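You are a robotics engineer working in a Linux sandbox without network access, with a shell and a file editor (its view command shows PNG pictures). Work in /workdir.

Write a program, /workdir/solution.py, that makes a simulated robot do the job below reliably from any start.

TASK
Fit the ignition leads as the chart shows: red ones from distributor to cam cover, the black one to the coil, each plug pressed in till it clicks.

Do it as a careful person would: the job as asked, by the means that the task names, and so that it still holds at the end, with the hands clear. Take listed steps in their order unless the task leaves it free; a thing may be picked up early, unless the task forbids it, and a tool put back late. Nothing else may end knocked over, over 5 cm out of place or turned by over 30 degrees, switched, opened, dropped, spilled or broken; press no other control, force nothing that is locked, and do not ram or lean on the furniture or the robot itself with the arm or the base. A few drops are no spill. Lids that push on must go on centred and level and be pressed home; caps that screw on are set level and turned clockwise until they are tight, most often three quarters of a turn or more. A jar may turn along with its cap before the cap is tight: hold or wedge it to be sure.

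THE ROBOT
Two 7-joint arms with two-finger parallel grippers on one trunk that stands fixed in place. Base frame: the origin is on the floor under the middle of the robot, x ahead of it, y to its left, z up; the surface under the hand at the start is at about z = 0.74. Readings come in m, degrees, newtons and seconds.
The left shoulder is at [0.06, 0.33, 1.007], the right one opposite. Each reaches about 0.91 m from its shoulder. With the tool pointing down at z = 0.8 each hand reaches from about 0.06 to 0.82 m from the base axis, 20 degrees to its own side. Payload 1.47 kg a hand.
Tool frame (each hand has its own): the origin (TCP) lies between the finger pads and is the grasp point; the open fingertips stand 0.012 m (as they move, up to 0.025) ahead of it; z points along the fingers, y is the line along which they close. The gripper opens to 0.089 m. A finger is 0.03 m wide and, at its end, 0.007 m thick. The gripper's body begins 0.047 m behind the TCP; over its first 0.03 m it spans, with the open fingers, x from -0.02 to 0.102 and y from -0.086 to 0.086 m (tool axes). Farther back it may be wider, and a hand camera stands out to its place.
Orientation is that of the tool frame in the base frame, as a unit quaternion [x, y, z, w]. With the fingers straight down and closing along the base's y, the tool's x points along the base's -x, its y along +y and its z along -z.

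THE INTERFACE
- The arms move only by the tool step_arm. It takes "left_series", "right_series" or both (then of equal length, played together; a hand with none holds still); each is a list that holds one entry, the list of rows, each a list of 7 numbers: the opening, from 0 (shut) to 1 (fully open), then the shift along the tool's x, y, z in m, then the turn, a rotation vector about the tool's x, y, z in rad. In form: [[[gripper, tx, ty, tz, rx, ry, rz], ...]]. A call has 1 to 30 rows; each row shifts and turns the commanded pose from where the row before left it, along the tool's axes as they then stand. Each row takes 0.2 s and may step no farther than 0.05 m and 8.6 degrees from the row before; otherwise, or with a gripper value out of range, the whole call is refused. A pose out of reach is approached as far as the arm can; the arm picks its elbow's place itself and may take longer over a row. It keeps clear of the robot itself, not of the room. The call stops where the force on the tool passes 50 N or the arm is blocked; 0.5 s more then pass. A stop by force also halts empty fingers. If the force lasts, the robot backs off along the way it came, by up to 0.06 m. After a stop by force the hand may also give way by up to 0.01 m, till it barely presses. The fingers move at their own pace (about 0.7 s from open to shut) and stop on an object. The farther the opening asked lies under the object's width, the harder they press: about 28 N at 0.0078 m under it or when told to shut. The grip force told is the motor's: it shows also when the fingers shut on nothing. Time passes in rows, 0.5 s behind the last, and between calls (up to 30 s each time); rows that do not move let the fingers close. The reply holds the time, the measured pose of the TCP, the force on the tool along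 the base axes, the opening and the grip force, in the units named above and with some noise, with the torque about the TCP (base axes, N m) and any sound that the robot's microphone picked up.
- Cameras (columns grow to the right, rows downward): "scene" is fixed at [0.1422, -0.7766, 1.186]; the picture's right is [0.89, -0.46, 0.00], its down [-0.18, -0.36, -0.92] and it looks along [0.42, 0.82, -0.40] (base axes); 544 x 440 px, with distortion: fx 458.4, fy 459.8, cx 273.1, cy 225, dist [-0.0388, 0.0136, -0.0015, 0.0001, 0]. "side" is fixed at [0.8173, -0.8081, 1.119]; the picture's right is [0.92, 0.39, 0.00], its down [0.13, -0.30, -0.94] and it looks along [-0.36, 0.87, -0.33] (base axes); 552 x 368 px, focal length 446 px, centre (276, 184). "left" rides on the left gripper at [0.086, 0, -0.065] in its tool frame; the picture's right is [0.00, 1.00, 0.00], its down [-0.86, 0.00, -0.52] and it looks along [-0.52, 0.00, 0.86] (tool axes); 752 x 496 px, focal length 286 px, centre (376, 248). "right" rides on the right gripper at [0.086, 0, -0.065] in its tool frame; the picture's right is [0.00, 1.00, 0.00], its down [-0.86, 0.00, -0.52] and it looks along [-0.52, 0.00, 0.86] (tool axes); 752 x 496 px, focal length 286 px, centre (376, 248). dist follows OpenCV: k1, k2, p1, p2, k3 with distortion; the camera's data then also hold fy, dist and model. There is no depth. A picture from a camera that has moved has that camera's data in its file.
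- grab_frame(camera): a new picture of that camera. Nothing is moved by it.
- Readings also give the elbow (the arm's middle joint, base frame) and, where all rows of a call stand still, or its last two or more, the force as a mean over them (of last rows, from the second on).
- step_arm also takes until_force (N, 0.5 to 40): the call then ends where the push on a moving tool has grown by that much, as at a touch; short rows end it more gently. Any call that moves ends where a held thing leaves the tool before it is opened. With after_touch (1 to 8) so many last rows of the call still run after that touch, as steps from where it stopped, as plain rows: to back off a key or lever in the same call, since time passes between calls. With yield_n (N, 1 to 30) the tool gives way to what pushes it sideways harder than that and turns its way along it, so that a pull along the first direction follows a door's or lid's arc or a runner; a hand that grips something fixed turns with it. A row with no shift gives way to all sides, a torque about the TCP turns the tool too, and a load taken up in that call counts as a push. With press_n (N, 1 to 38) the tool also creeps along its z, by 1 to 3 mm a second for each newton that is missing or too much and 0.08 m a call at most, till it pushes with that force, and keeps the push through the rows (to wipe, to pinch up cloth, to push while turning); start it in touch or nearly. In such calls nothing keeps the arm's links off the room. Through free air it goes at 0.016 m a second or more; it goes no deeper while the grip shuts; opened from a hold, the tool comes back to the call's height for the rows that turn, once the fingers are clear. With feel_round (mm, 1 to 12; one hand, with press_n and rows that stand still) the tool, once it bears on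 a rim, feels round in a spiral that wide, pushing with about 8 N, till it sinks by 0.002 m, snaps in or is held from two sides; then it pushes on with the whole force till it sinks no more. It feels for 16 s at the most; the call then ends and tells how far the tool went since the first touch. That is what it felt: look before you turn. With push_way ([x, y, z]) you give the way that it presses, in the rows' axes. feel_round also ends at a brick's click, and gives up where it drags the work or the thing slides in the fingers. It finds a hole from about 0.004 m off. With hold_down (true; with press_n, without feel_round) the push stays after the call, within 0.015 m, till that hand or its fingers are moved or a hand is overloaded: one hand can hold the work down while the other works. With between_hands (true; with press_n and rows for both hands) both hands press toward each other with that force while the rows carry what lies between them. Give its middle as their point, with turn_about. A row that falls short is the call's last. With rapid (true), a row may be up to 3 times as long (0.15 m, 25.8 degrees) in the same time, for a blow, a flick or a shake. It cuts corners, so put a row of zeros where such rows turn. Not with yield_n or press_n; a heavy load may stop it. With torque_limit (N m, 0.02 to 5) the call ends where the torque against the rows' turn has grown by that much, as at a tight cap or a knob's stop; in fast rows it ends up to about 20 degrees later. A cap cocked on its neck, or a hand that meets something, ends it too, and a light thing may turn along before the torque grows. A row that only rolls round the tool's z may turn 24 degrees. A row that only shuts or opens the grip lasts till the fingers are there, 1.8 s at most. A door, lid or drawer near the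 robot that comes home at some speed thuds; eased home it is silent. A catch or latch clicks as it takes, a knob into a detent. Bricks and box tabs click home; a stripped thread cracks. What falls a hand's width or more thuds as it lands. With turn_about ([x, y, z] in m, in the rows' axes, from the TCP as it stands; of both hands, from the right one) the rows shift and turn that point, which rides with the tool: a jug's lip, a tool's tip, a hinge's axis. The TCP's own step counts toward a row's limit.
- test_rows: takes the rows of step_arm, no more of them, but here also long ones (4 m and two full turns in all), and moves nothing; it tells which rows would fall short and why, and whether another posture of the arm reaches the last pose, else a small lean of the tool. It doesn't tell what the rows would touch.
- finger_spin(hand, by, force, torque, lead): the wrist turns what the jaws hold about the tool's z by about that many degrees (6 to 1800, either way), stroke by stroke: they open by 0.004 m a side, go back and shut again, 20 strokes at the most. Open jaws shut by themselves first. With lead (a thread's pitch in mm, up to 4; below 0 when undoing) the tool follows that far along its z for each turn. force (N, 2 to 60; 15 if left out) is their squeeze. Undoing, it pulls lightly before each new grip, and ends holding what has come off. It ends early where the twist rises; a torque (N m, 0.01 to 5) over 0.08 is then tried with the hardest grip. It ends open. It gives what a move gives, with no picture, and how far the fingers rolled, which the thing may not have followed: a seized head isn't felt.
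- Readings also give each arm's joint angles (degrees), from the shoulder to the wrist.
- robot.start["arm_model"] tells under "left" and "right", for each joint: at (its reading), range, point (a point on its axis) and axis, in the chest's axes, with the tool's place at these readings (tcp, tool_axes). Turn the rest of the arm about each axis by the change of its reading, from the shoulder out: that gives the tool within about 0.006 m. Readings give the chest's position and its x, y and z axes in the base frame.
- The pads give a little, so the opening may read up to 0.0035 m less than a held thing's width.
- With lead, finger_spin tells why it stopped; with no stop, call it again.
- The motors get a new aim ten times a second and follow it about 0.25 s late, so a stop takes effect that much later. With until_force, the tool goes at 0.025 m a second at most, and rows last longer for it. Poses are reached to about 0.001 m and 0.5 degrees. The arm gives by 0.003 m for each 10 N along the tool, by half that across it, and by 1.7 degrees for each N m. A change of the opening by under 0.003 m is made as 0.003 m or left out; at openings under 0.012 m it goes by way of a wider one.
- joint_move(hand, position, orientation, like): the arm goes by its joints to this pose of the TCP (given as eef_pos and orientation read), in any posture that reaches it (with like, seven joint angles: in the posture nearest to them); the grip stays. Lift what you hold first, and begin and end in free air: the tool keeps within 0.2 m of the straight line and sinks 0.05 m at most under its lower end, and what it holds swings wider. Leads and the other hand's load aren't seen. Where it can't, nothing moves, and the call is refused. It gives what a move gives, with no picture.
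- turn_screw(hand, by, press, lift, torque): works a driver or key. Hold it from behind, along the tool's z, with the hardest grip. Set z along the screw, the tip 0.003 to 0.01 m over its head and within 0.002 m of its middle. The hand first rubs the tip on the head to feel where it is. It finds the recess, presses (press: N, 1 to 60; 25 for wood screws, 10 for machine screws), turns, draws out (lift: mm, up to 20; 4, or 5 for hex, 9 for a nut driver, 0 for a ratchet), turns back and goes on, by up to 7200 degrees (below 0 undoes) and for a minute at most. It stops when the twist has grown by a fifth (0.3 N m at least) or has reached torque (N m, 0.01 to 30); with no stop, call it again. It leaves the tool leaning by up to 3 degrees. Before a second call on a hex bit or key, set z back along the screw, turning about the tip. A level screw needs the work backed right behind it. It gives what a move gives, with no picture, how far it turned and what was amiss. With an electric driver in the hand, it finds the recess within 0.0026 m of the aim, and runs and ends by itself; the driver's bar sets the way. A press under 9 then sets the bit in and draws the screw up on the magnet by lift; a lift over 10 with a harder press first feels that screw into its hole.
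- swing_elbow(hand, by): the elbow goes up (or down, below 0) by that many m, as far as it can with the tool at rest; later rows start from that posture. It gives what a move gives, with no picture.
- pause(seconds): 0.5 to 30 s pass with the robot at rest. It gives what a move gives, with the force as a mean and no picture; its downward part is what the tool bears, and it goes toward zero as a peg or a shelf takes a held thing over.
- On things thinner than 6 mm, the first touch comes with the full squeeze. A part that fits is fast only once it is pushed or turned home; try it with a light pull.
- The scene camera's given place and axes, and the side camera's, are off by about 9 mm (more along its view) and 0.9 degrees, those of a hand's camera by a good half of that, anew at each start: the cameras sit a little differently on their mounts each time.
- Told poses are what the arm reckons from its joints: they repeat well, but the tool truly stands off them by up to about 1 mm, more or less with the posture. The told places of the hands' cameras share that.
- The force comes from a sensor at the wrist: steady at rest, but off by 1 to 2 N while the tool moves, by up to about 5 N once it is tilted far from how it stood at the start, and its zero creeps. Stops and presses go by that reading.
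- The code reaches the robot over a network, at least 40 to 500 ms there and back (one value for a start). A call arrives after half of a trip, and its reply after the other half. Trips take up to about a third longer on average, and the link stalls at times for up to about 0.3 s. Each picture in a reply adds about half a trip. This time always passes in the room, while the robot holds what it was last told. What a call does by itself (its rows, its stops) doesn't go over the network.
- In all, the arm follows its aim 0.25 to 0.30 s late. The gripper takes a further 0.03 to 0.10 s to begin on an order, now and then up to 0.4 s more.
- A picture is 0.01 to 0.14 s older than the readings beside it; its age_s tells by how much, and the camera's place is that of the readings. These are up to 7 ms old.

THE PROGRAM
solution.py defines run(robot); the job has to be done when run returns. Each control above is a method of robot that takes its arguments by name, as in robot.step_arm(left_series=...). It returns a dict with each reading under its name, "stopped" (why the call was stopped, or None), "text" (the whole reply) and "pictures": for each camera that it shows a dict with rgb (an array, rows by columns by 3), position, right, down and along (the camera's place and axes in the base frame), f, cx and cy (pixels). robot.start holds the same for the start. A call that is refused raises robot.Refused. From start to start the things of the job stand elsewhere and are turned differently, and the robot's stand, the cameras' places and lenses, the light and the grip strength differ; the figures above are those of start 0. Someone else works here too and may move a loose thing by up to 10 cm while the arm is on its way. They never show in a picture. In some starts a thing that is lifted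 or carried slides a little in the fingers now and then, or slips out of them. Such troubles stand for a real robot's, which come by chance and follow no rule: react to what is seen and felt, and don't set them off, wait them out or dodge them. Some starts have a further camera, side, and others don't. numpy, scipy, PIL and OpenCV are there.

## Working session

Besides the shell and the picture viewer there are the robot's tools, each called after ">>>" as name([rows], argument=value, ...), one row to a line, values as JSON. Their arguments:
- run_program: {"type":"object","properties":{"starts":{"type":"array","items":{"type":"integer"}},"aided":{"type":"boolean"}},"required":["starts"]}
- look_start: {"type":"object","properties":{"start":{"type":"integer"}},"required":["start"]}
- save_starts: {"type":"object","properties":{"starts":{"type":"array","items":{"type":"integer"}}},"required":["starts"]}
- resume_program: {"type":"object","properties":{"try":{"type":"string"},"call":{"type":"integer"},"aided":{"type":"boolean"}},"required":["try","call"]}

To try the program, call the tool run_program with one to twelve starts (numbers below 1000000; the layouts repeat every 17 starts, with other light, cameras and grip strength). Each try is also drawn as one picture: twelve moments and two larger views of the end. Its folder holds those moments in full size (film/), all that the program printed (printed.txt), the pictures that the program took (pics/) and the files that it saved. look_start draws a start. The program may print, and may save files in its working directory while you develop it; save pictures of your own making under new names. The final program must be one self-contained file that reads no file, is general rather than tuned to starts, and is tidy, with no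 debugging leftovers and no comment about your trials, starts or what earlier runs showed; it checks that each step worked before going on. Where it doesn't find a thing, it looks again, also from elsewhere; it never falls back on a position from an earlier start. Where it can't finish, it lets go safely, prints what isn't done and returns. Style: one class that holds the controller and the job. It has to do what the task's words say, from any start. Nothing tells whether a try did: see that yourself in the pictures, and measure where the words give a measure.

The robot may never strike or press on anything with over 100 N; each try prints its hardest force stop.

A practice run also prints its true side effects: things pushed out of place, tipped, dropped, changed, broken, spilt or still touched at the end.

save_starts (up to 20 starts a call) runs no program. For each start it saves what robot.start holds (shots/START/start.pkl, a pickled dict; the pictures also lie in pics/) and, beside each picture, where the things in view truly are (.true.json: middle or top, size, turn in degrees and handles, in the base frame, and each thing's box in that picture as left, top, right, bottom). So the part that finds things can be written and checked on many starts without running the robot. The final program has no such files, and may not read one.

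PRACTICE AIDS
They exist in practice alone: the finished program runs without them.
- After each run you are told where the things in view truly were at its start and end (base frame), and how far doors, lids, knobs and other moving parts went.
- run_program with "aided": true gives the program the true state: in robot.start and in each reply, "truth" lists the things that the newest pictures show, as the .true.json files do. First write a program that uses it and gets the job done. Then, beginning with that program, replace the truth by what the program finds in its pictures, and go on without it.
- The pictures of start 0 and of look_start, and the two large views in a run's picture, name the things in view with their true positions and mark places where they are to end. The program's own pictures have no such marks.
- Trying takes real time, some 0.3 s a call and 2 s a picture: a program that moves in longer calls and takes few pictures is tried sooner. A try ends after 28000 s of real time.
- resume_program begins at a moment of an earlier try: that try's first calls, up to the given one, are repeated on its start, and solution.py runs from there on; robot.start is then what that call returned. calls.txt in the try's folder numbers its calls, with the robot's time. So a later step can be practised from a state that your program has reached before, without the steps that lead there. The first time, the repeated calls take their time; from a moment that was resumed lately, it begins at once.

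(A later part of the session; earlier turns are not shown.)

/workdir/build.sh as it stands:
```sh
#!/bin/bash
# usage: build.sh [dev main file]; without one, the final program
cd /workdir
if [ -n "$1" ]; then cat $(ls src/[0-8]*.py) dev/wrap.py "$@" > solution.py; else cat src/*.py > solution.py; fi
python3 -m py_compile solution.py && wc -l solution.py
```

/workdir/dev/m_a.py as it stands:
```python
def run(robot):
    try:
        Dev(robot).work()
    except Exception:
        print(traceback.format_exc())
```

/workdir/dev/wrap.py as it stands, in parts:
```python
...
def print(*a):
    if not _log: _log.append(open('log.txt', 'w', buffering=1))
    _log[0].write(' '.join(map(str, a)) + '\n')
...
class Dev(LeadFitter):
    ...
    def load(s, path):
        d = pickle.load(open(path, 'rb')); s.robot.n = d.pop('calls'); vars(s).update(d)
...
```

View /workdir/v/chk.png

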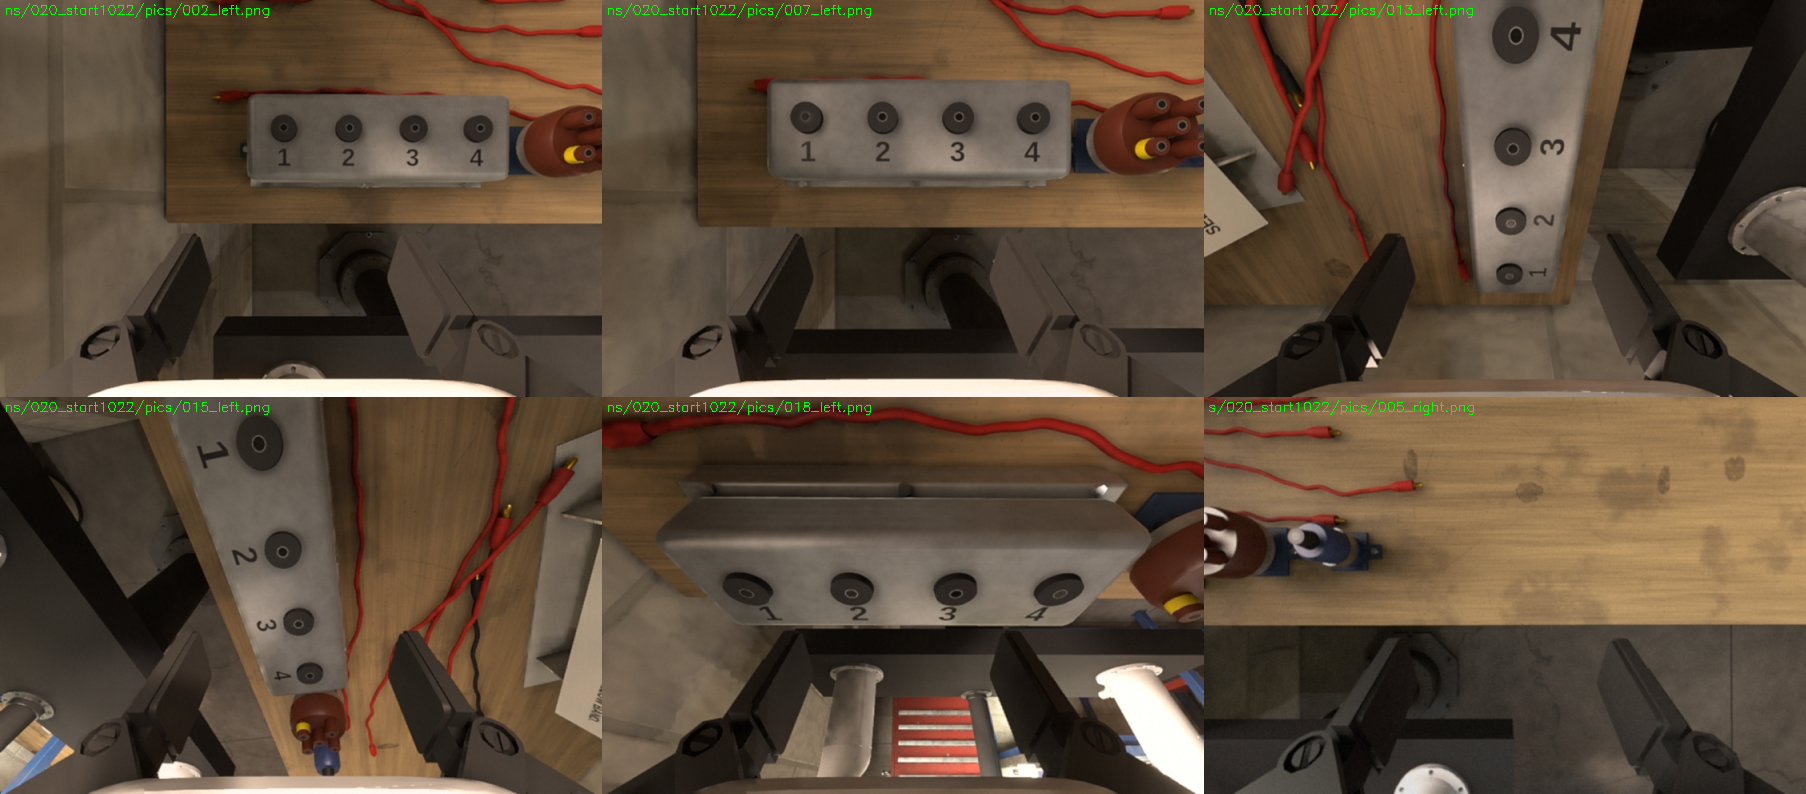

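>>> run_program(starts=[1032,1050,1034,1035,1036,1051,1053,1043,1044,1040,1039,1048])

```text
start 1032: the program ran to its end; ended at 1010 s after 851 calls; force stops 0; side effects: none; picture: runs/022_start1032/film.png
truly, at the start (base frame, m): red ignition lead middle [0.564, -0.073, 0.744]; red plug middle [0.508, 0.224, 0.748], turned 8.0 degrees; red plug middle [0.625, -0.37, 0.748], turned -1.0 degrees; red ignition lead middle [0.571, 0.089, 0.746]; red plug middle [0.568, 0.391, 0.748], turned -175.0 degrees; red plug middle [0.521, -0.207, 0.749], turned -92.0 degrees; red ignition lead middle [0.666, -0.027, 0.744]; red plug middle [0.67, 0.276, 0.748], turned -11.0 degrees; red plug middle [0.662, -0.33, 0.748], turned -5.0 degrees; red ignition lead middle [0.606, -0.025, 0.746]; red plug middle [0.627, 0.276, 0.748], turned -3.0 degrees; red plug middle [0.531, -0.316, 0.748], turned 164.0 degrees; black ignition lead middle [0.688, -0.029, 0.744]; black plug middle [0.681, 0.144, 0.748], turned -13.0 degrees; black plug middle [0.708, -0.2, 0.748], turned -164.0 degrees
truly, at the end (base frame, m): red ignition lead middle [0.408, 0.044, 0.989]; red plug middle [0.428, 0.21, 0.851], turned -164.0 degrees; red plug middle [0.398, -0.127, 0.851], turned -15.0 degrees; red ignition lead middle [0.424, 0.023, 1.002]; red plug middle [0.428, 0.13, 0.851], turned -163.0 degrees; red plug middle [0.442, -0.084, 0.851], turned -21.0 degrees; red ignition lead middle [0.407, 0.103, 0.98]; red plug middle [0.428, 0.29, 0.851], turned -166.0 degrees; red plug middle [0.398, -0.083, 0.851], turned -18.0 degrees; red ignition lead middle [0.429, -0.043, 1.005]; red plug middle [0.428, 0.05, 0.851], turned -164.0 degrees; red plug middle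 [0.441, -0.127, 0.851], turned -22.0 degrees; black ignition lead middle [0.415, -0.174, 0.941]; black plug middle [0.42, -0.105, 0.851], turned -149.0 degrees; black plug middle [0.42, -0.245, 0.851], turned -45.0 degrees; ignition chart middle [0.811, 0.104, 0.904], turned -97.0 degrees
All five leads are fitted.

start 1050: the program ran to its end; ended at 993 s after 818 calls; force stops 0; side effects: none; picture: runs/022_start1050/film.png
truly, at the start (base frame, m): red ignition lead middle [0.481, -0.011, 0.745]; red plug middle [0.464, 0.291, 0.749], turned -89.0 degrees; red plug middle [0.522, -0.311, 0.749], turned -72.0 degrees; red ignition lead middle [0.501, 0.084, 0.744]; red plug middle [0.483, 0.387, 0.748], turned -178.0 degrees; red plug middle [0.518, -0.219, 0.748], turned 3.0 degrees; red ignition lead middle [0.472, 0.189, 0.748]; red plug middle [0.471, 0.489, 0.748], turned -178.0 degrees; red plug middle [0.425, -0.108, 0.748], turned -16.0 degrees; red ignition lead middle [0.625, 0.021, 0.744]; red plug middle [0.582, 0.321, 0.748], turned -172.0 degrees; red plug middle [0.678, -0.278, 0.748], turned 6.0 degrees; black ignition lead middle [0.634, 0.025, 0.748]; black plug middle [0.616, 0.196, 0.748], turned 8.0 degrees; black plug middle [0.633, -0.148, 0.749], turned -177.0 degrees
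truly, at the end (base frame, m): red ignition lead middle [0.385, 0.006, 1.005]; red plug middle [0.378, 0.1, 0.851], turned 13.0 degrees; red plug middle [0.391, -0.077, 0.851], turned 176.0 degrees; red ignition lead middle [0.376, 0.076, 1.002]; red plug middle [0.378, 0.18, 0.851], turned -166.0 degrees; red plug middle [0.392, -0.033, 0.851], turned -27.0 degrees; red ignition lead middle [0.355, 0.09, 0.988]; red plug middle [0.378, 0.26, 0.851], turned -166.0 degrees; red plug middle [0.348, -0.077, 0.851], turned -17.0 degrees; red ignition lead middle [0.354, 0.153, 0.981]; red plug middle [0.378, 0.34, 0.851], turned -164.0 degrees; red plug middle [0.348, -0.033, 0.851], turned -18.0 degrees; black ignition lead middle [0.365, -0.125, 0.941]; black plug middle [0.37, -0.055, 0.851], turned -150.0 degrees; black plug middle [0.37, -0.195, 0.851], turned -41.0 degrees; ignition chart middle [0.736, 0.194, 0.904], turned -90.0 degrees
All five leads are fitted.

start 1034: the program ran to its end; ended at 1248 s after 998 calls; force stops 0; side effects: none; picture: runs/022_start1034/film.png
truly, at the start (base frame, m): red ignition lead middle [0.457, -0.073, 0.744]; red plug middle [0.42, 0.227, 0.748], turned 5.0 degrees; red plug middle [0.493, -0.374, 0.748], turned -168.0 degrees; red ignition lead middle [0.399, 0.096, 0.744]; red plug middle [0.386, 0.399, 0.748], turned -172.0 degrees; red plug middle [0.403, -0.207, 0.748], turned -178.0 degrees; red ignition lead middle [0.597, -0.066, 0.744]; red plug middle [0.56, 0.232, 0.748], turned 14.0 degrees; red plug middle [0.589, -0.367, 0.748], turned 177.0 degrees; red ignition lead middle [0.558, 0.079, 0.75]; red plug middle [0.508, 0.375, 0.748], turned 178.0 degrees; red plug middle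 [0.65, -0.209, 0.749], turned -31.0 degrees; black ignition lead middle [0.534, -0.119, 0.749]; black plug middle [0.645, 0.013, 0.749], turned -40.0 degrees; black plug middle [0.41, -0.239, 0.748], turned 132.0 degrees; ignition chart middle [0.741, 0.055, 0.904], turned -96.0 degrees
truly, at the end (base frame, m): red ignition lead middle [0.328, 0.027, 1.004]; red plug middle [0.328, 0.13, 0.851], turned -165.0 degrees; red plug middle [0.342, -0.083, 0.851], turned -16.0 degrees; red ignition lead middle [0.333, -0.035, 1.004]; red plug middle [0.328, 0.05, 0.851], turned -166.0 degrees; red plug middle [0.341, -0.127, 0.851], turned -16.0 degrees; red ignition lead middle [0.308, 0.041, 0.988]; red plug middle [0.328, 0.21, 0.851], turned -164.0 degrees; red plug middle [0.298, -0.127, 0.851], turned -19.0 degrees; red ignition lead middle [0.304, 0.104, 0.981]; red plug middle [0.328, 0.29, 0.851], turned -167.0 degrees; red plug middle [0.298, -0.083, 0.851], turned -16.0 degrees; black ignition lead middle [0.316, -0.174, 0.941]; black plug middle [0.32, -0.245, 0.851], turned 134.0 degrees; black plug middle [0.32, -0.105, 0.851], turned 32.0 degrees; ignition chart middle [0.741, 0.055, 0.904], turned -96.0 degrees
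truly, parts that move: window handle turns from 0 (shut) to 90 (open) degrees: 0 at the start, 0 to 0 on the way, 0 at the end
All five leads are fitted.

start 1035: the program ran to its end; ended at 1070 s after 826 calls; force stops 0; side effects: none; picture: runs/022_start1035/film.png
truly, at the start (base frame, m): red ignition lead middle [0.529, 0.112, 0.744]; red plug middle [0.535, 0.414, 0.748], turned 4.0 degrees; red plug middle [0.504, -0.19, 0.748], turned 174.0 degrees; red ignition lead middle [0.497, 0.183, 0.744]; red plug middle [0.519, 0.485, 0.748], turned 166.0 degrees; red plug middle [0.486, -0.12, 0.748], turned -1.0 degrees; red ignition lead middle [0.686, -0.005, 0.744]; red plug middle [0.637, 0.293, 0.748], turned 8.0 degrees; red plug middle [0.719, -0.306, 0.748], turned -173.0 degrees; red ignition lead middle [0.604, 0.065, 0.744]; red plug middle [0.628, 0.367, 0.748], turned -170.0 degrees; red plug middle [0.58, -0.237, 0.748], turned -146.0 degrees; black ignition lead middle [0.669, 0.047, 0.748]; black plug middle [0.696, 0.218, 0.748], turned -14.0 degrees; black plug middle [0.648, -0.125, 0.748], turned 177.0 degrees
truly, at the end (base frame, m): red ignition lead middle [0.43, 0.016, 1.006]; red plug middle [0.428, 0.1, 0.851], turned -166.0 degrees; red plug middle [0.442, -0.077, 0.851], turned -9.0 degrees; red ignition lead middle [0.405, 0.093, 0.988]; red plug middle [0.428, 0.26, 0.851], turned -166.0 degrees; red plug middle [0.398, -0.077, 0.851], turned -16.0 degrees; red ignition lead middle [0.404, 0.153, 0.981]; red plug middle [0.427, 0.34, 0.851], turned -164.0 degrees; red plug middle [0.398, -0.033, 0.851], turned -21.0 degrees; red ignition lead middle [0.425, 0.069, 1.003]; red plug middle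 [0.428, 0.18, 0.851], turned -166.0 degrees; red plug middle [0.442, -0.033, 0.851], turned -15.0 degrees; black ignition lead middle [0.415, -0.125, 0.941]; black plug middle [0.42, -0.055, 0.851], turned -150.0 degrees; black plug middle [0.42, -0.195, 0.851], turned -44.0 degrees; ignition chart middle [0.84, -0.038, 0.904], turned -76.0 degrees
All five leads are fitted.

start 1036: the program ran to its end; ended at 1380 s after 933 calls; force stops 0; side effects: none; picture: runs/022_start1036/film.png
truly, at the start (base frame, m): red ignition lead middle [0.551, -0.049, 0.746]; red plug middle [0.544, 0.252, 0.748], turned 5.0 degrees; red plug middle [0.546, -0.351, 0.748], turned 175.0 degrees; red ignition lead middle [0.543, 0.025, 0.749]; red plug middle [0.562, 0.327, 0.749], turned -13.0 degrees; red plug middle [0.528, -0.278, 0.748], turned 179.0 degrees; red ignition lead middle [0.619, -0.071, 0.744]; red plug middle [0.599, 0.23, 0.748], turned -169.0 degrees; red plug middle [0.604, -0.373, 0.748], turned 177.0 degrees; red ignition lead middle [0.658, 0.08, 0.744]; red plug middle [0.637, 0.382, 0.748], turned -169.0 degrees; red plug middle [0.674, -0.222, 0.748], turned -174.0 degrees; black ignition lead middle [0.703, -0.151, 0.744]; black plug middle [0.715, 0.022, 0.748], turned -174.0 degrees; black plug middle [0.693, -0.324, 0.748], turned -158.0 degrees
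truly, at the end (base frame, m): red ignition lead middle [0.479, -0.033, 1.006]; red plug middle [0.478, 0.05, 0.851], turned -166.0 degrees; red plug middle [0.492, -0.127, 0.851], turned -16.0 degrees; red ignition lead middle [0.457, 0.044, 0.988]; red plug middle [0.478, 0.21, 0.851], turned -167.0 degrees; red plug middle [0.448, -0.127, 0.851], turned -17.0 degrees; red ignition lead middle [0.473, 0.02, 1.002]; red plug middle [0.478, 0.13, 0.851], turned -163.0 degrees; red plug middle [0.492, -0.083, 0.851], turned -24.0 degrees; red ignition lead middle [0.456, 0.103, 0.981]; red plug middle [0.478, 0.29, 0.851], turned -164.0 degrees; red plug middle [0.448, -0.083, 0.851], turned -21.0 degrees; black ignition lead middle [0.467, -0.174, 0.941]; black plug middle [0.47, -0.105, 0.851], turned -150.0 degrees; black plug middle [0.47, -0.245, 0.851], turned -45.0 degrees; ignition chart middle [0.908, 0.032, 0.904], turned -102.0 degrees
All five leads are fitted.

start 1051: the program ran to its end; ended at 1353 s after 1104 calls; force stops 0; side effects: none; picture: runs/022_start1051/film.png
truly, at the start (base frame, m): red ignition lead middle [0.457, -0.074, 0.744]; red plug middle [0.421, 0.227, 0.748], turned 5.0 degrees; red plug middle [0.493, -0.374, 0.748], turned -168.0 degrees; red ignition lead middle [0.399, 0.096, 0.744]; red plug middle [0.386, 0.399, 0.748], turned -172.0 degrees; red plug middle [0.403, -0.207, 0.748], turned -178.0 degrees; red ignition lead middle [0.597, -0.066, 0.744]; red plug middle [0.56, 0.232, 0.748], turned 14.0 degrees; red plug middle [0.589, -0.367, 0.748], turned 177.0 degrees; red ignition lead middle [0.558, 0.079, 0.75]; red plug middle [0.509, 0.374, 0.748], turned 178.0 degrees; red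 plug middle [0.65, -0.209, 0.749], turned -31.0 degrees; black ignition lead middle [0.534, -0.119, 0.749]; black plug middle [0.645, 0.013, 0.749], turned -40.0 degrees; black plug middle [0.409, -0.239, 0.748], turned 132.0 degrees; ignition chart middle [0.741, 0.055, 0.904], turned -96.0 degrees
truly, at the end (base frame, m): red ignition lead middle [0.325, 0.027, 1.004]; red plug middle [0.328, 0.13, 0.851], turned -164.0 degrees; red plug middle [0.342, -0.083, 0.851], turned -15.0 degrees; red ignition lead middle [0.33, -0.035, 1.005]; red plug middle [0.328, 0.05, 0.851], turned -164.0 degrees; red plug middle [0.341, -0.127, 0.851], turned -26.0 degrees; red ignition lead middle [0.304, 0.041, 0.988]; red plug middle [0.328, 0.21, 0.851], turned -166.0 degrees; red plug middle [0.298, -0.127, 0.851], turned -19.0 degrees; red ignition lead middle [0.305, 0.103, 0.981]; red plug middle [0.328, 0.29, 0.851], turned -163.0 degrees; red plug middle [0.298, -0.083, 0.851], turned -18.0 degrees; black ignition lead middle [0.316, -0.173, 0.941]; black plug middle [0.32, -0.105, 0.851], turned -150.0 degrees; black plug middle [0.32, -0.245, 0.851], turned -43.0 degrees; ignition chart middle [0.741, 0.055, 0.904], turned -96.0 degrees
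All five leads are fitted.

start 1053: the program ran to its end; ended at 1670 s after 1037 calls; force stops 0; side effects: none; picture: runs/022_start1053/film.png
truly, at the start (base frame, m): red ignition lead middle [0.551, -0.049, 0.746]; red plug middle [0.546, -0.351, 0.748], turned 175.0 degrees; red ignition lead middle [0.543, 0.025, 0.749]; red plug middle [0.562, 0.327, 0.749], turned -13.0 degrees; red plug middle [0.528, -0.278, 0.748], turned 179.0 degrees; red ignition lead middle [0.619, -0.071, 0.744]; red plug middle [0.599, 0.23, 0.748], turned -169.0 degrees; red plug middle [0.604, -0.373, 0.748], turned 177.0 degrees; red ignition lead middle [0.658, 0.08, 0.744]; red plug middle [0.637, 0.382, 0.748], turned -169.0 degrees; red plug middle [0.674, -0.222, 0.748], turned -174.0 degrees; black ignition lead middle [0.703, -0.151, 0.744]; black plug middle [0.715, 0.022, 0.748], turned -174.0 degrees; black plug middle [0.693, -0.324, 0.748], turned -158.0 degrees
truly, at the end (base frame, m): red ignition lead middle [0.472, -0.033, 1.005]; red plug middle [0.478, 0.05, 0.851], turned -165.0 degrees; red plug middle [0.492, -0.127, 0.851], turned -19.0 degrees; red ignition lead middle [0.453, 0.043, 0.987]; red plug middle [0.478, 0.21, 0.851], turned -168.0 degrees; red plug middle [0.448, -0.127, 0.851], turned 2.0 degrees; red ignition lead middle [0.465, 0.022, 1.001]; red plug middle [0.478, 0.131, 0.851], turned -165.0 degrees; red plug middle [0.491, -0.083, 0.851], turned -28.0 degrees; red ignition lead middle [0.445, 0.103, 0.98]; red plug middle [0.478, 0.29, 0.851], turned -165.0 degrees; red plug middle [0.448, -0.083, 0.851], turned -23.0 degrees; black ignition lead middle [0.466, -0.174, 0.941]; black plug middle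 [0.47, -0.105, 0.851], turned -148.0 degrees; black plug middle [0.47, -0.245, 0.851], turned -45.0 degrees; ignition chart middle [0.908, 0.032, 0.904], turned -102.0 degrees
All five leads are fitted.

start 1043: the program ran to its end; ended at 1286 s after 984 calls; force stops 0; side effects: none; picture: runs/022_start1043/film.png
truly, at the start (base frame, m): red ignition lead middle [0.54, -0.087, 0.746]; red plug middle [0.561, 0.213, 0.748], turned -177.0 degrees; red plug middle [0.486, -0.384, 0.748], turned -14.0 degrees; red ignition lead middle [0.555, 0.016, 0.749]; red plug middle [0.549, 0.317, 0.748], turned -6.0 degrees; red plug middle [0.546, -0.285, 0.748], turned -6.0 degrees; red ignition lead middle [0.571, 0.134, 0.751]; red plug middle [0.592, 0.435, 0.748], turned -5.0 degrees; red plug middle [0.585, -0.166, 0.749], turned -166.0 degrees; red ignition lead middle [0.783, -0.042, 0.745]; red plug middle [0.814, 0.259, 0.748], turned -7.0 degrees; red plug middle [0.753, -0.344, 0.748], turned 175.0 degrees; black ignition lead middle [0.722, -0.09, 0.744]; black plug middle [0.753, 0.08, 0.748], turned 180.0 degrees; black plug middle [0.691, -0.261, 0.748], turned -165.0 degrees
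truly, at the end (base frame, m): red ignition lead middle [0.484, -0.032, 1.006]; red plug middle [0.478, 0.05, 0.851], turned -164.0 degrees; red plug middle [0.491, -0.127, 0.851], turned -9.0 degrees; red ignition lead middle [0.479, 0.021, 1.001]; red plug middle [0.478, 0.13, 0.851], turned -165.0 degrees; red plug middle [0.492, -0.084, 0.851], turned -17.0 degrees; red ignition lead middle [0.457, 0.039, 0.987]; red plug middle [0.478, 0.21, 0.851], turned -164.0 degrees; red plug middle [0.448, -0.127, 0.851], turned -22.0 degrees; red ignition lead middle [0.458, 0.103, 0.981]; red plug middle [0.478, 0.29, 0.851], turned -162.0 degrees; red plug middle [0.448, -0.083, 0.851], turned -21.0 degrees; black ignition lead middle [0.467, -0.174, 0.941]; black plug middle [0.47, -0.105, 0.851], turned -146.0 degrees; black plug middle [0.47, -0.245, 0.851], turned -48.0 degrees
All five leads are fitted.

start 1044: the program ran to its end; ended at 1153 s after 811 calls; force stops 0; side effects: none; picture: runs/022_start1044/film.png
truly, at the start (base frame, m): red ignition lead middle [0.554, -0.046, 0.744]; red plug middle [0.517, 0.254, 0.748], turned 5.0 degrees; red plug middle [0.583, -0.348, 0.748], turned -173.0 degrees; red ignition lead middle [0.494, 0.115, 0.744]; red plug middle [0.491, 0.418, 0.748], turned -7.0 degrees; red plug middle [0.496, -0.188, 0.748], turned -3.0 degrees; red ignition lead middle [0.6, 0.031, 0.744]; red plug middle [0.59, 0.333, 0.748], turned -179.0 degrees; red plug middle [0.652, -0.265, 0.748], turned -161.0 degrees; red ignition lead middle [0.551, 0.057, 0.746]; red plug middle [0.549, 0.36, 0.748], turned -180.0 degrees; red plug middle [0.545, -0.247, 0.748], turned -3.0 degrees; black ignition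 lead middle [0.683, -0.063, 0.744]; black plug middle [0.676, 0.109, 0.748], turned -167.0 degrees; black plug middle [0.691, -0.236, 0.748], turned -152.0 degrees
truly, at the end (base frame, m): red ignition lead middle [0.428, 0.026, 1.003]; red plug middle [0.442, -0.083, 0.851], turned -10.0 degrees; red ignition lead middle [0.432, -0.036, 1.004]; red plug middle [0.428, 0.05, 0.851], turned -178.0 degrees; red plug middle [0.442, -0.127, 0.851], turned -13.0 degrees; red ignition lead middle [0.406, 0.104, 0.98]; red plug middle [0.428, 0.29, 0.851], turned -166.0 degrees; red plug middle [0.398, -0.083, 0.851], turned -19.0 degrees; red ignition lead middle [0.406, 0.04, 0.989]; red plug middle [0.428, 0.21, 0.851], turned -166.0 degrees; red plug middle [0.398, -0.127, 0.851], turned -16.0 degrees; black ignition lead middle [0.416, -0.175, 0.941]; black plug middle [0.42, -0.105, 0.851], turned -150.0 degrees; black plug middle [0.42, -0.245, 0.851], turned -40.0 degrees; ignition chart middle [0.786, 0.037, 0.904], turned -90.0 degrees
All five leads are fitted.

start 1040: the program ran to its end; ended at 1094 s after 818 calls; force stops 0; side effects: none; picture: runs/022_start1040/film.png
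truly, at the start (base frame, m): red ignition lead middle [0.517, -0.016, 0.747]; red plug middle [0.63, 0.254, 0.759], turned 38.0 degrees; red plug middle [0.517, -0.311, 0.748], turned -166.0 degrees; red ignition lead middle [0.641, -0.048, 0.748]; red plug middle [0.657, 0.254, 0.749], turned -14.0 degrees; red plug middle [0.602, -0.348, 0.748], turned 173.0 degrees; red ignition lead middle [0.529, 0.109, 0.744]; red plug middle [0.536, 0.411, 0.748], turned -7.0 degrees; red plug middle [0.501, -0.191, 0.748], turned -13.0 degrees; red ignition lead middle [0.636, -0.012, 0.744]; red plug middle [0.631, 0.29, 0.748], turned 176.0 degrees; red plug middle [0.67, -0.313, 0.748], turned 7.0 degrees; black ignition lead middle [0.684, -0.013, 0.744]; black plug middle [0.679, 0.16, 0.748], turned -19.0 degrees; black plug middle [0.708, -0.184, 0.748], turned -158.0 degrees; ignition chart middle [0.803, -0.039, 0.904], turned -85.0 degrees
truly, at the end (base frame, m): red ignition lead middle [0.434, -0.034, 1.006]; red plug middle [0.428, 0.05, 0.851], turned -164.0 degrees; red plug middle [0.441, -0.127, 0.851], turned -29.0 degrees; red ignition lead middle [0.415, 0.041, 0.989]; red plug middle [0.428, 0.21, 0.851], turned 13.0 degrees; red plug middle [0.398, -0.127, 0.851], turned 174.0 degrees; red ignition lead middle [0.429, 0.019, 1.002]; red plug middle [0.428, 0.131, 0.851], turned -166.0 degrees; red plug middle [0.442, -0.083, 0.851], turned -19.0 degrees; red ignition lead middle [0.407, 0.103, 0.981]; red plug middle [0.428, 0.29, 0.851], turned -160.0 degrees; red plug middle [0.398, -0.083, 0.851], turned -21.0 degrees; black ignition lead middle [0.416, -0.174, 0.941]; black plug middle [0.42, -0.105, 0.851], turned -150.0 degrees; black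 plug middle [0.42, -0.245, 0.851], turned -43.0 degrees; ignition chart middle [0.803, -0.039, 0.904], turned -85.0 degrees
All five leads are fitted.

start 1039: the program ran to its end; ended at 1285 s after 969 calls; force stops 2, the hardest at 88 N; side effects: none; picture: runs/022_start1039/film.png
truly, at the start (base frame, m): red ignition lead middle [0.634, -0.002, 0.749]; red plug middle [0.78, 0.258, 0.753], turned -104.0 degrees; red plug middle [0.576, -0.29, 0.748], turned -174.0 degrees; red ignition lead middle [0.55, 0.135, 0.744]; red plug middle [0.555, 0.436, 0.748], turned -173.0 degrees; red plug middle [0.521, -0.166, 0.748], turned 177.0 degrees; red ignition lead middle [0.738, -0.083, 0.749]; red plug middle [0.735, 0.215, 0.749], turned 6.0 degrees; red plug middle [0.809, -0.375, 0.749], turned -142.0 degrees; red ignition lead middle [0.694, 0.143, 0.744]; red plug middle [0.711, 0.442, 0.748], turned -174.0 degrees; red plug middle [0.663, -0.157, 0.748], turned -179.0 degrees; black ignition lead middle [0.76, -0.033, 0.745]; black plug middle [0.725, 0.136, 0.748], turned -168.0 degrees; black plug middle [0.799, -0.202, 0.748], turned 10.0 degrees
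truly, at the end (base frame, m): red ignition lead middle [0.479, 0.017, 1.006]; red plug middle [0.477, 0.1, 0.851], turned -166.0 degrees; red plug middle [0.492, -0.077, 0.851], turned -13.0 degrees; red ignition lead middle [0.456, 0.154, 0.981]; red plug middle [0.478, 0.34, 0.851], turned -166.0 degrees; red plug middle [0.448, -0.033, 0.851], turned -15.0 degrees; red ignition lead middle [0.455, 0.091, 0.988]; red plug middle [0.478, 0.26, 0.851], turned -162.0 degrees; red plug middle [0.448, -0.077, 0.851], turned -21.0 degrees; red ignition lead middle [0.474, 0.07, 1.003]; red plug middle [0.478, 0.181, 0.851], turned -163.0 degrees; red plug middle [0.492, -0.033, 0.851], turned -21.0 degrees; black ignition lead middle [0.473, -0.125, 0.939]; black plug middle [0.47, -0.055, 0.851], turned 45.0 degrees; black plug middle [0.47, -0.195, 0.851], turned 120.0 degrees; ignition chart middle [0.899, 0.104, 0.904], turned -78.0 degrees
All five leads are fitted.

start 1048: the program ran to its end; ended at 1101 s after 877 calls; force stops 0; side effects: none; picture: runs/022_start1048/film.png
truly, at the start (base frame, m): red ignition lead middle [0.516, 0.024, 0.747]; red plug middle [0.527, 0.324, 0.761], turned 134.0 degrees; red plug middle [0.476, -0.275, 0.748], turned -10.0 degrees; red ignition lead middle [0.53, 0.142, 0.748]; red plug middle [0.501, 0.442, 0.749], turned -167.0 degrees; red plug middle [0.56, -0.159, 0.748], turned 8.0 degrees; red ignition lead middle [0.602, -0.036, 0.745]; red plug middle [0.693, 0.25, 0.75], turned -120.0 degrees; red plug middle [0.553, -0.334, 0.748], turned -13.0 degrees; red ignition lead middle [0.661, 0.108, 0.744]; red plug middle [0.679, 0.41, 0.748], turned -7.0 degrees; red plug middle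 [0.626, -0.193, 0.748], turned -9.0 degrees; black ignition lead middle [0.675, -0.117, 0.744]; black plug middle [0.718, 0.051, 0.748], turned -163.0 degrees; black plug middle [0.632, -0.285, 0.748], turned -174.0 degrees
truly, at the end (base frame, m): red ignition lead middle [0.433, -0.034, 1.006]; red plug middle [0.428, 0.05, 0.851], turned -163.0 degrees; red plug middle [0.441, -0.127, 0.851], turned -11.0 degrees; red ignition lead middle [0.426, 0.024, 1.002]; red plug middle [0.428, 0.131, 0.851], turned -162.0 degrees; red plug middle [0.442, -0.083, 0.851], turned -29.0 degrees; red ignition lead middle [0.405, 0.041, 0.988]; red plug middle [0.428, 0.21, 0.851], turned -164.0 degrees; red plug middle [0.398, -0.127, 0.851], turned -18.0 degrees; red ignition lead middle [0.405, 0.103, 0.981]; red plug middle [0.428, 0.29, 0.851], turned -165.0 degrees; red plug middle [0.398, -0.083, 0.851], turned -20.0 degrees; black ignition lead middle [0.417, -0.174, 0.941]; black plug middle [0.42, -0.105, 0.851], turned -149.0 degrees; black plug middle [0.42, -0.245, 0.851], turned -44.0 degrees
All five leads are fitted.
```

```bash
cd /workdir; d=runs/022_start1039; grep -v "step_arm$\|grab_frame$\|joint_move$" $d/calls.txt | head; ls $d/film; ls $d/pics/*.png | wc -l; cat $d/pics/$(ls $d/pics | grep json | sed -n 10p)
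```

```text
00_0s.png
01_37s.png
02_94s.png
03_136s.png
04_212s.png
05_301s.png
06_468s.png
07_643s.png
08_792s.png
09_926s.png
10_1140s.png
11_1285s.png
192
{"position": [0.486, 0.3287, 1.0289], "right": [0.9851, -0.1718, -0.0059], "down": [-0.1454, -0.8512, 0.5043], "along": [-0.0916, -0.4959, -0.8635], "f": 286.3, "cx": 376.0, "cy": 248.0, "age_s": 0.033}
```

View /workdir/runs/022_start1039/film.png

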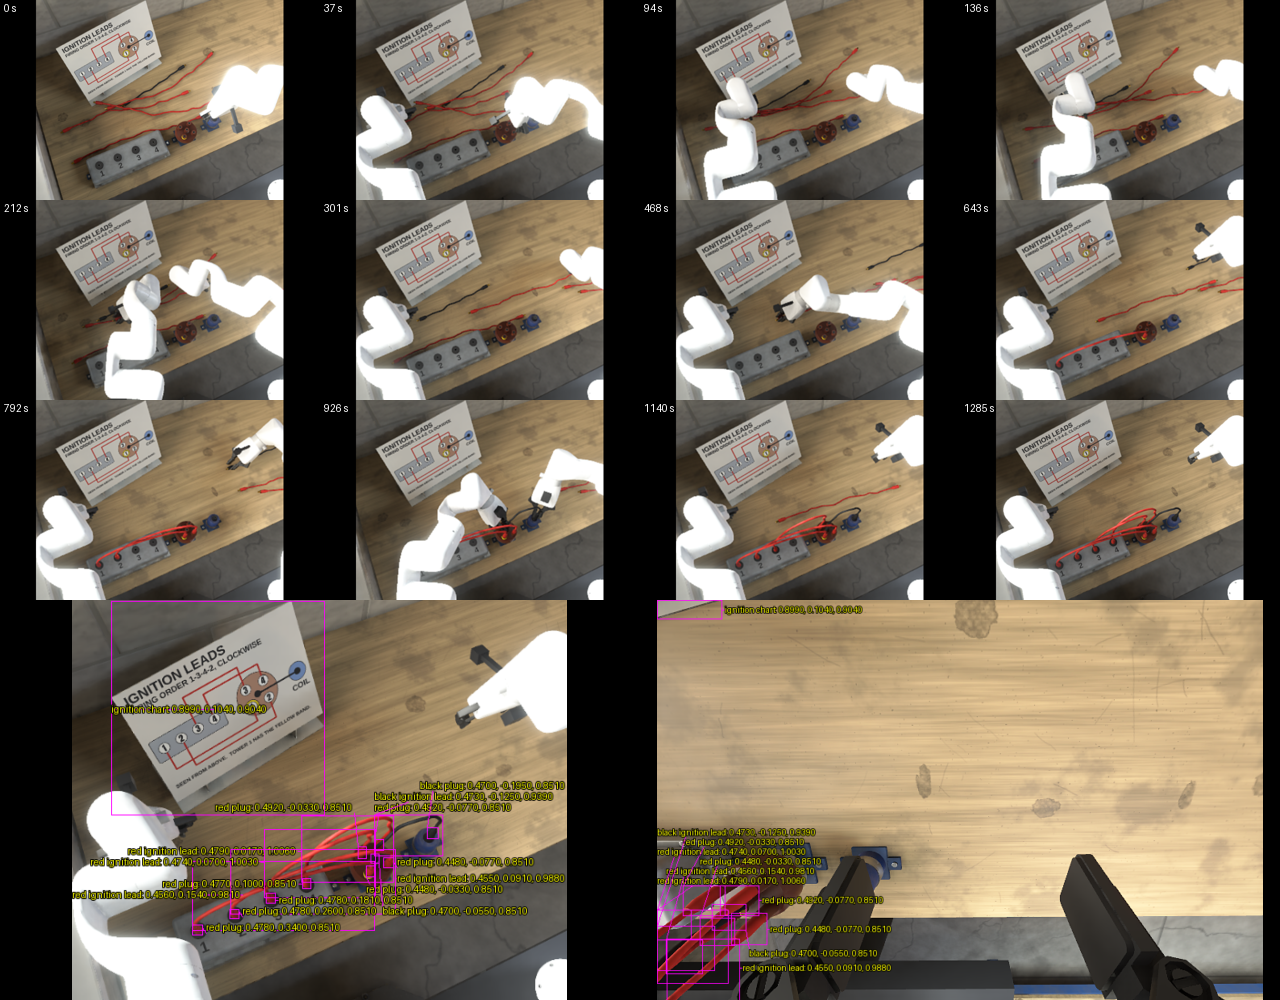

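```bash
cd /workdir; cmp solution.py v/final_020.py; ./build.sh dev/m_a.py
```

```text
1564 solution.py
```

>>> run_program(starts=[1039], aided=true)

```text
start 1039: the program ran to its end; ended at 1333 s after 998 calls; force stops 0; side effects: none; picture: runs/023_start1039/film.png
truly, at the start (base frame, m): red ignition lead middle [0.634, -0.002, 0.749]; red plug middle [0.78, 0.258, 0.753], turned -104.0 degrees; red plug middle [0.576, -0.29, 0.748], turned -174.0 degrees; red ignition lead middle [0.55, 0.135, 0.744]; red plug middle [0.555, 0.436, 0.748], turned -173.0 degrees; red plug middle [0.521, -0.166, 0.748], turned 177.0 degrees; red ignition lead middle [0.738, -0.083, 0.749]; red plug middle [0.735, 0.215, 0.749], turned 6.0 degrees; red plug middle [0.809, -0.375, 0.749], turned -142.0 degrees; red ignition lead middle [0.694, 0.143, 0.744]; red plug middle [0.711, 0.442, 0.748], turned -174.0 degrees; red plug middle [0.663, -0.157, 0.748], turned -179.0 degrees; black ignition lead middle [0.76, -0.033, 0.745]; black plug middle [0.725, 0.136, 0.748], turned -168.0 degrees; black plug middle [0.799, -0.202, 0.748], turned 10.0 degrees
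truly, at the end (base frame, m): red ignition lead middle [0.477, 0.017, 1.006]; red plug middle [0.477, 0.1, 0.851], turned -166.0 degrees; red plug middle [0.492, -0.077, 0.851], turned -13.0 degrees; red ignition lead middle [0.458, 0.093, 0.988]; red plug middle [0.478, 0.26, 0.851], turned -163.0 degrees; red plug middle [0.448, -0.077, 0.851], turned -21.0 degrees; red ignition lead middle [0.462, 0.154, 0.982]; red plug middle [0.478, 0.34, 0.851], turned 14.0 degrees; red plug middle [0.448, -0.033, 0.851], turned 167.0 degrees; red ignition lead middle [0.473, 0.069, 1.003]; red plug middle [0.478, 0.18, 0.851], turned -166.0 degrees; red plug middle [0.492, -0.033, 0.851], turned -16.0 degrees; black ignition lead middle [0.467, -0.124, 0.941]; black plug middle [0.47, -0.055, 0.851], turned -150.0 degrees; black plug middle [0.47, -0.195, 0.851], turned -46.0 degrees; ignition chart middle [0.899, 0.104, 0.904], turned -78.0 degrees
```

```bash
cd /workdir; python3 - <<'E'
import json,glob
d='runs/022_start1039'
calls=[l.split() for l in open(d+'/calls.txt')]
g=[c for c in calls if c[3]=='grab_frame']
fs=sorted(glob.glob(d+'/pics/*.json')); fs=[f for f in fs if '/000_' not in f]
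print(len(g),len(fs))
out=[]
for c,f in zip(g,fs):
    j=json.load(open(f)); out.append(f"{c[0]}:{f[-14:-5].split('/')[-1][:5]}{[round(x,2) for x in j['position']]}".replace(' ',''))
print(' '.join(out[:110]))
E
cat > solution.py <<'E'
def run(robot):
    print(robot.start["text"][:1500])
E
```

```text
188 188
2:002_l[0.4,0.32,1.12] 4:005_r[0.4,-0.45,1.12] 6:007_l[0.4,0.24,1.08] 8:010_r[0.4,-0.12,1.08] 10:012_l[0.47,0.11,1.03] 12:015_l[0.49,0.33,1.03] 14:018_l[0.6,0.22,0.95] 16:020_l[0.55,0.22,1.03] 20:025_r[0.47,0.02,1.03] 22:028_r[0.49,-0.2,1.03] 24:031_r[0.6,-0.09,0.95] 26:033_r[0.55,-0.09,1.03] 29:037_l[0.69,0.34,1.1] 30:038_r[0.69,-0.35,1.1] 32:040_r[0.69,-0.35,1.1] 35:044_r[0.58,-0.3,0.92] 41:052_l[0.69,0.34,1.1] 43:054_l[0.69,0.34,1.1] 46:058_l[0.68,0.19,0.88] 61:076_l[0.69,0.34,1.1] 63:078_l[0.69,0.33,1.1] 66:082_l[0.7,0.3,0.89] 78:097_l[0.69,0.34,1.1] 81:1000_[0.6,0.14,0.94] 96:100_l[0.69,0.24,0.89] 98:1029_[0.69,0.33,1.1] 100:030_r[0.69,-0.35,1.1] 102:119_l[0.69,0.34,1.1] 104:121_l[0.69,0.34,1.1] 106:123_l[0.69,0.34,1.1] 108:125_l[0.69,0.34,1.1] 114:128_l[0.69,0.34,1.1] 115:130_l[0.69,0.34,1.1] 117:132_l[0.69,0.34,1.1] 120:139_l[0.69,0.34,1.1] 129:140_r[0.69,-0.35,1.1] 131:142_r[0.69,-0.35,1.1] 134:145_r[0.66,-0.19,0.92] 146:155_l[0.69,0.34,1.1] 148:158_l[0.69,0.34,1.1] 150:161_l[0.66,0.21,0.92] 152:175_l[0.69,0.34,1.1] 154:177_l[0.69,0.34,1.1] 157:179_l[0.69,0.34,1.1] 169:181_l[0.69,0.34,1.1] 171:184_l[0.69,0.34,1.1] 173:187_l[0.62,0.26,0.92] 175:200_l[0.69,0.34,1.1] 181:202_l[0.69,0.34,1.1] 182:205_l[0.69,0.34,1.1] 184:207_l[0.69,0.34,1.1] 187:213_l[0.69,0.34,1.1] 193:214_r[0.69,-0.35,1.1] 195:216_r[0.69,-0.35,1.1] 197:220_r[0.67,-0.25,0.92] 199:226_l[0.69,0.34,1.1] 201:228_l[0.69,0.34,1.1] 203:230_l[0.69,0.34,1.1] 205:233_l[0.69,0.34,1.1] 207:235_l[0.69,0.34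,1.1] 213:237_l[0.69,0.34,1.1] 214:239_l[0.69,0.34,1.1] 216:241_l[0.69,0.34,1.1] 219:247_l[0.69,0.34,1.1] 225:249_r[0.69,-0.35,1.1] 227:251_r[0.69,-0.35,1.1] 229:254_r[0.71,-0.12,0.91] 231:260_l[0.69,0.34,1.1] 233:262_l[0.69,0.34,1.1] 235:265_l[0.69,0.34,1.1] 237:267_l[0.69,0.34,1.1] 243:269_l[0.69,0.34,1.1] 244:271_l[0.69,0.34,1.1] 246:273_l[0.69,0.34,1.1] 255:280_l[0.69,0.34,1.1] 256:281_r[0.69,-0.35,1.1] 258:283_r[0.69,-0.35,1.1] 260:292_l[0.69,0.34,1.1] 262:293_r[0.69,-0.35,1.1] 264:296_r[0.69,-0.35,1.1] 275:298_r[0.5,-0.85,1.08] 276:300_r[0.62,-0.55,1.08] 278:302_r[0.62,-0.1,1.08] 280:314_l[0.69,0.33,1.1] 282:315_r[0.69,-0.35,1.1] 284:317_r[0.69,-0.35,1.1] 288:319_r[0.5,-0.85,1.08] 304:321_r[0.62,-0.55,1.08] 305:323_r[0.62,-0.1,1.08] 307:328_r[0.58,-0.19,0.92] 310:345_l[0.69,0.34,1.1] 322:346_r[0.69,-0.35,1.1] 323:348_r[0.69,-0.35,1.1] 325:351_r[0.54,-0.3,0.92] 329:364_l[0.69,0.34,1.1] 342:365_r[0.69,-0.35,1.1] 343:367_r[0.69,-0.35,1.1] 345:371_l[0.61,0.12,0.92] 350:385_l[0.69,0.34,1.1] 352:386_r[0.69,-0.35,1.1] 354:388_r[0.69,-0.35,1.1] 366:393_l[0.62,0.35,0.92] 369:395_l[0.59,0.35,0.92] 371:398_l[0.69,0.35,0.91] 373:410_r[0.69,-0.35,1.1] 386:413_r[0.6,-0.17,0.92] 407:415_r[0.63,-0.18,0.92] 434:417_r[0.55,-0.17,0.92] 435:431_r[0.57,-0.06,0.94] 437:453_l[0.6,0.37,0.94]
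```

>>> resume_program(try="runs/022_start1039", call=200, aided=true)

```text
start 1039: the program ran to its end; ended at 303 s after 0 calls; force stops 0; side effects: ht red b is still touched; picture: runs/024_start1039/film.png
truly, at the start (base frame, m): red ignition lead middle [0.634, -0.002, 0.749]; red plug middle [0.78, 0.258, 0.753], turned -104.0 degrees; red plug middle [0.576, -0.29, 0.748], turned -174.0 degrees; red ignition lead middle [0.55, 0.135, 0.744]; red plug middle [0.555, 0.436, 0.748], turned -173.0 degrees; red plug middle [0.521, -0.166, 0.748], turned 177.0 degrees; red ignition lead middle [0.738, -0.083, 0.749]; red plug middle [0.735, 0.215, 0.749], turned 6.0 degrees; red plug middle [0.809, -0.375, 0.749], turned -142.0 degrees; red ignition lead middle [0.694, 0.143, 0.744]; red plug middle [0.711, 0.442, 0.748], turned -174.0 degrees; red plug middle [0.663, -0.157, 0.748], turned -179.0 degrees; black ignition lead middle [0.76, -0.033, 0.745]; black plug middle [0.725, 0.136, 0.748], turned -168.0 degrees; black plug middle [0.799, -0.202, 0.748], turned 10.0 degrees
truly, at the end (base frame, m): red ignition lead middle [0.439, -0.808, 0.744]; red plug middle [0.515, -0.515, 0.748], turned -10.0 degrees; red plug middle [0.404, -1.107, 0.748], turned -175.0 degrees; red ignition lead middle [0.55, 0.135, 0.744]; red plug middle [0.555, 0.436, 0.748], turned -173.0 degrees; red plug middle [0.521, -0.166, 0.748], turned 177.0 degrees; red ignition lead middle [0.599, -0.392, 0.749]; red plug middle [0.628, -0.09, 0.748], turned -5.0 degrees; red plug middle [0.587, -0.693, 0.77], turned 64.0 degrees; red ignition lead middle [0.517, -0.75, 0.744]; red plug middle [0.569, -0.452, 0.748], turned 167.0 degrees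; red plug middle [0.502, -1.051, 0.748], turned -172.0 degrees; black ignition lead middle [0.713, 0.097, 0.746]; black plug middle [0.698, 0.27, 0.749], turned -157.0 degrees; black plug middle [0.731, -0.075, 0.749], turned -14.0 degrees; ignition chart middle [0.899, 0.104, 0.904], turned -78.0 degrees
time: 303.0
left_eef_pos: [0.6233, 0.3359, 1.0161]
left_orientation: [0.992, -0.001, 0.123, 0.0]
left_force: [0.0, 0.3, 0.2]
left_moment: [-0.02, 0.01, -0.02]
left_opening: 0.0884
left_gripper_force: 0.0
left_joint angles: [-2.1, 6.0, 1.5, 105.9, 0.0, 54.0, -0.7]
left_elbow: [0.143, 0.3319, 1.2929]
right_eef_pos: [0.587, -0.6833, 0.7922]
right_orientation: [0.682, -0.645, 0.249, 0.237]
right_force: [-0.1, 2.3, -3.8]
right_moment: [-0.6, -0.06, -0.03]
right_opening: 0.0164
right_gripper_force: 27.8
right_joint angles: [-8.6, 38.8, -21.0, 103.7, -50.3, 29.6, 106.1]
right_elbow: [0.2759, -0.3819, 1.2047]
right joints allow a turn about the tool's z of: [140.0, -290.0]
chest position: [-0.0, -0.0, 1.007]
chest axes: [[1.0, -0.0001, -0.0001], [0.0001, 1.0, 0.0], [0.0001, 0.0, 1.0]]
```

>>> resume_program(try="runs/022_start1039", call=968, aided=true)

```text
start 1039: the program ran to its end; ended at 1285 s after 0 calls; force stops 2, the hardest at 88 N; side effects: none; picture: runs/025_start1039/film.png
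truly, at the start (base frame, m): red ignition lead middle [0.634, -0.002, 0.749]; red plug middle [0.78, 0.258, 0.753], turned -104.0 degrees; red plug middle [0.576, -0.29, 0.748], turned -174.0 degrees; red ignition lead middle [0.55, 0.135, 0.744]; red plug middle [0.555, 0.436, 0.748], turned -173.0 degrees; red plug middle [0.521, -0.166, 0.748], turned 177.0 degrees; red ignition lead middle [0.738, -0.083, 0.749]; red plug middle [0.735, 0.215, 0.749], turned 6.0 degrees; red plug middle [0.809, -0.375, 0.749], turned -142.0 degrees; red ignition lead middle [0.694, 0.143, 0.744]; red plug middle [0.711, 0.442, 0.748], turned -174.0 degrees; red plug middle [0.663, -0.157, 0.748], turned -179.0 degrees; black ignition lead middle [0.76, -0.033, 0.745]; black plug middle [0.725, 0.136, 0.748], turned -168.0 degrees; black plug middle [0.799, -0.202, 0.748], turned 10.0 degrees
truly, at the end (base frame, m): red ignition lead middle [0.479, 0.017, 1.006]; red plug middle [0.477, 0.1, 0.851], turned -166.0 degrees; red plug middle [0.492, -0.077, 0.851], turned -13.0 degrees; red ignition lead middle [0.456, 0.154, 0.981]; red plug middle [0.478, 0.34, 0.851], turned -166.0 degrees; red plug middle [0.448, -0.033, 0.851], turned -15.0 degrees; red ignition lead middle [0.455, 0.091, 0.988]; red plug middle [0.478, 0.26, 0.851], turned -162.0 degrees; red plug middle [0.448, -0.077, 0.851], turned -21.0 degrees; red ignition lead middle [0.474, 0.07, 1.003]; red plug middle [0.478, 0.181, 0.851], turned -163.0 degrees; red plug middle [0.492, -0.033, 0.851], turned -21.0 degrees; black ignition lead middle [0.473, -0.125, 0.939]; black plug middle [0.47, -0.055, 0.851], turned 45.0 degrees; black plug middle [0.47, -0.195, 0.851], turned 120.0 degrees; ignition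 chart middle [0.899, 0.104, 0.904], turned -78.0 degrees
taken
```

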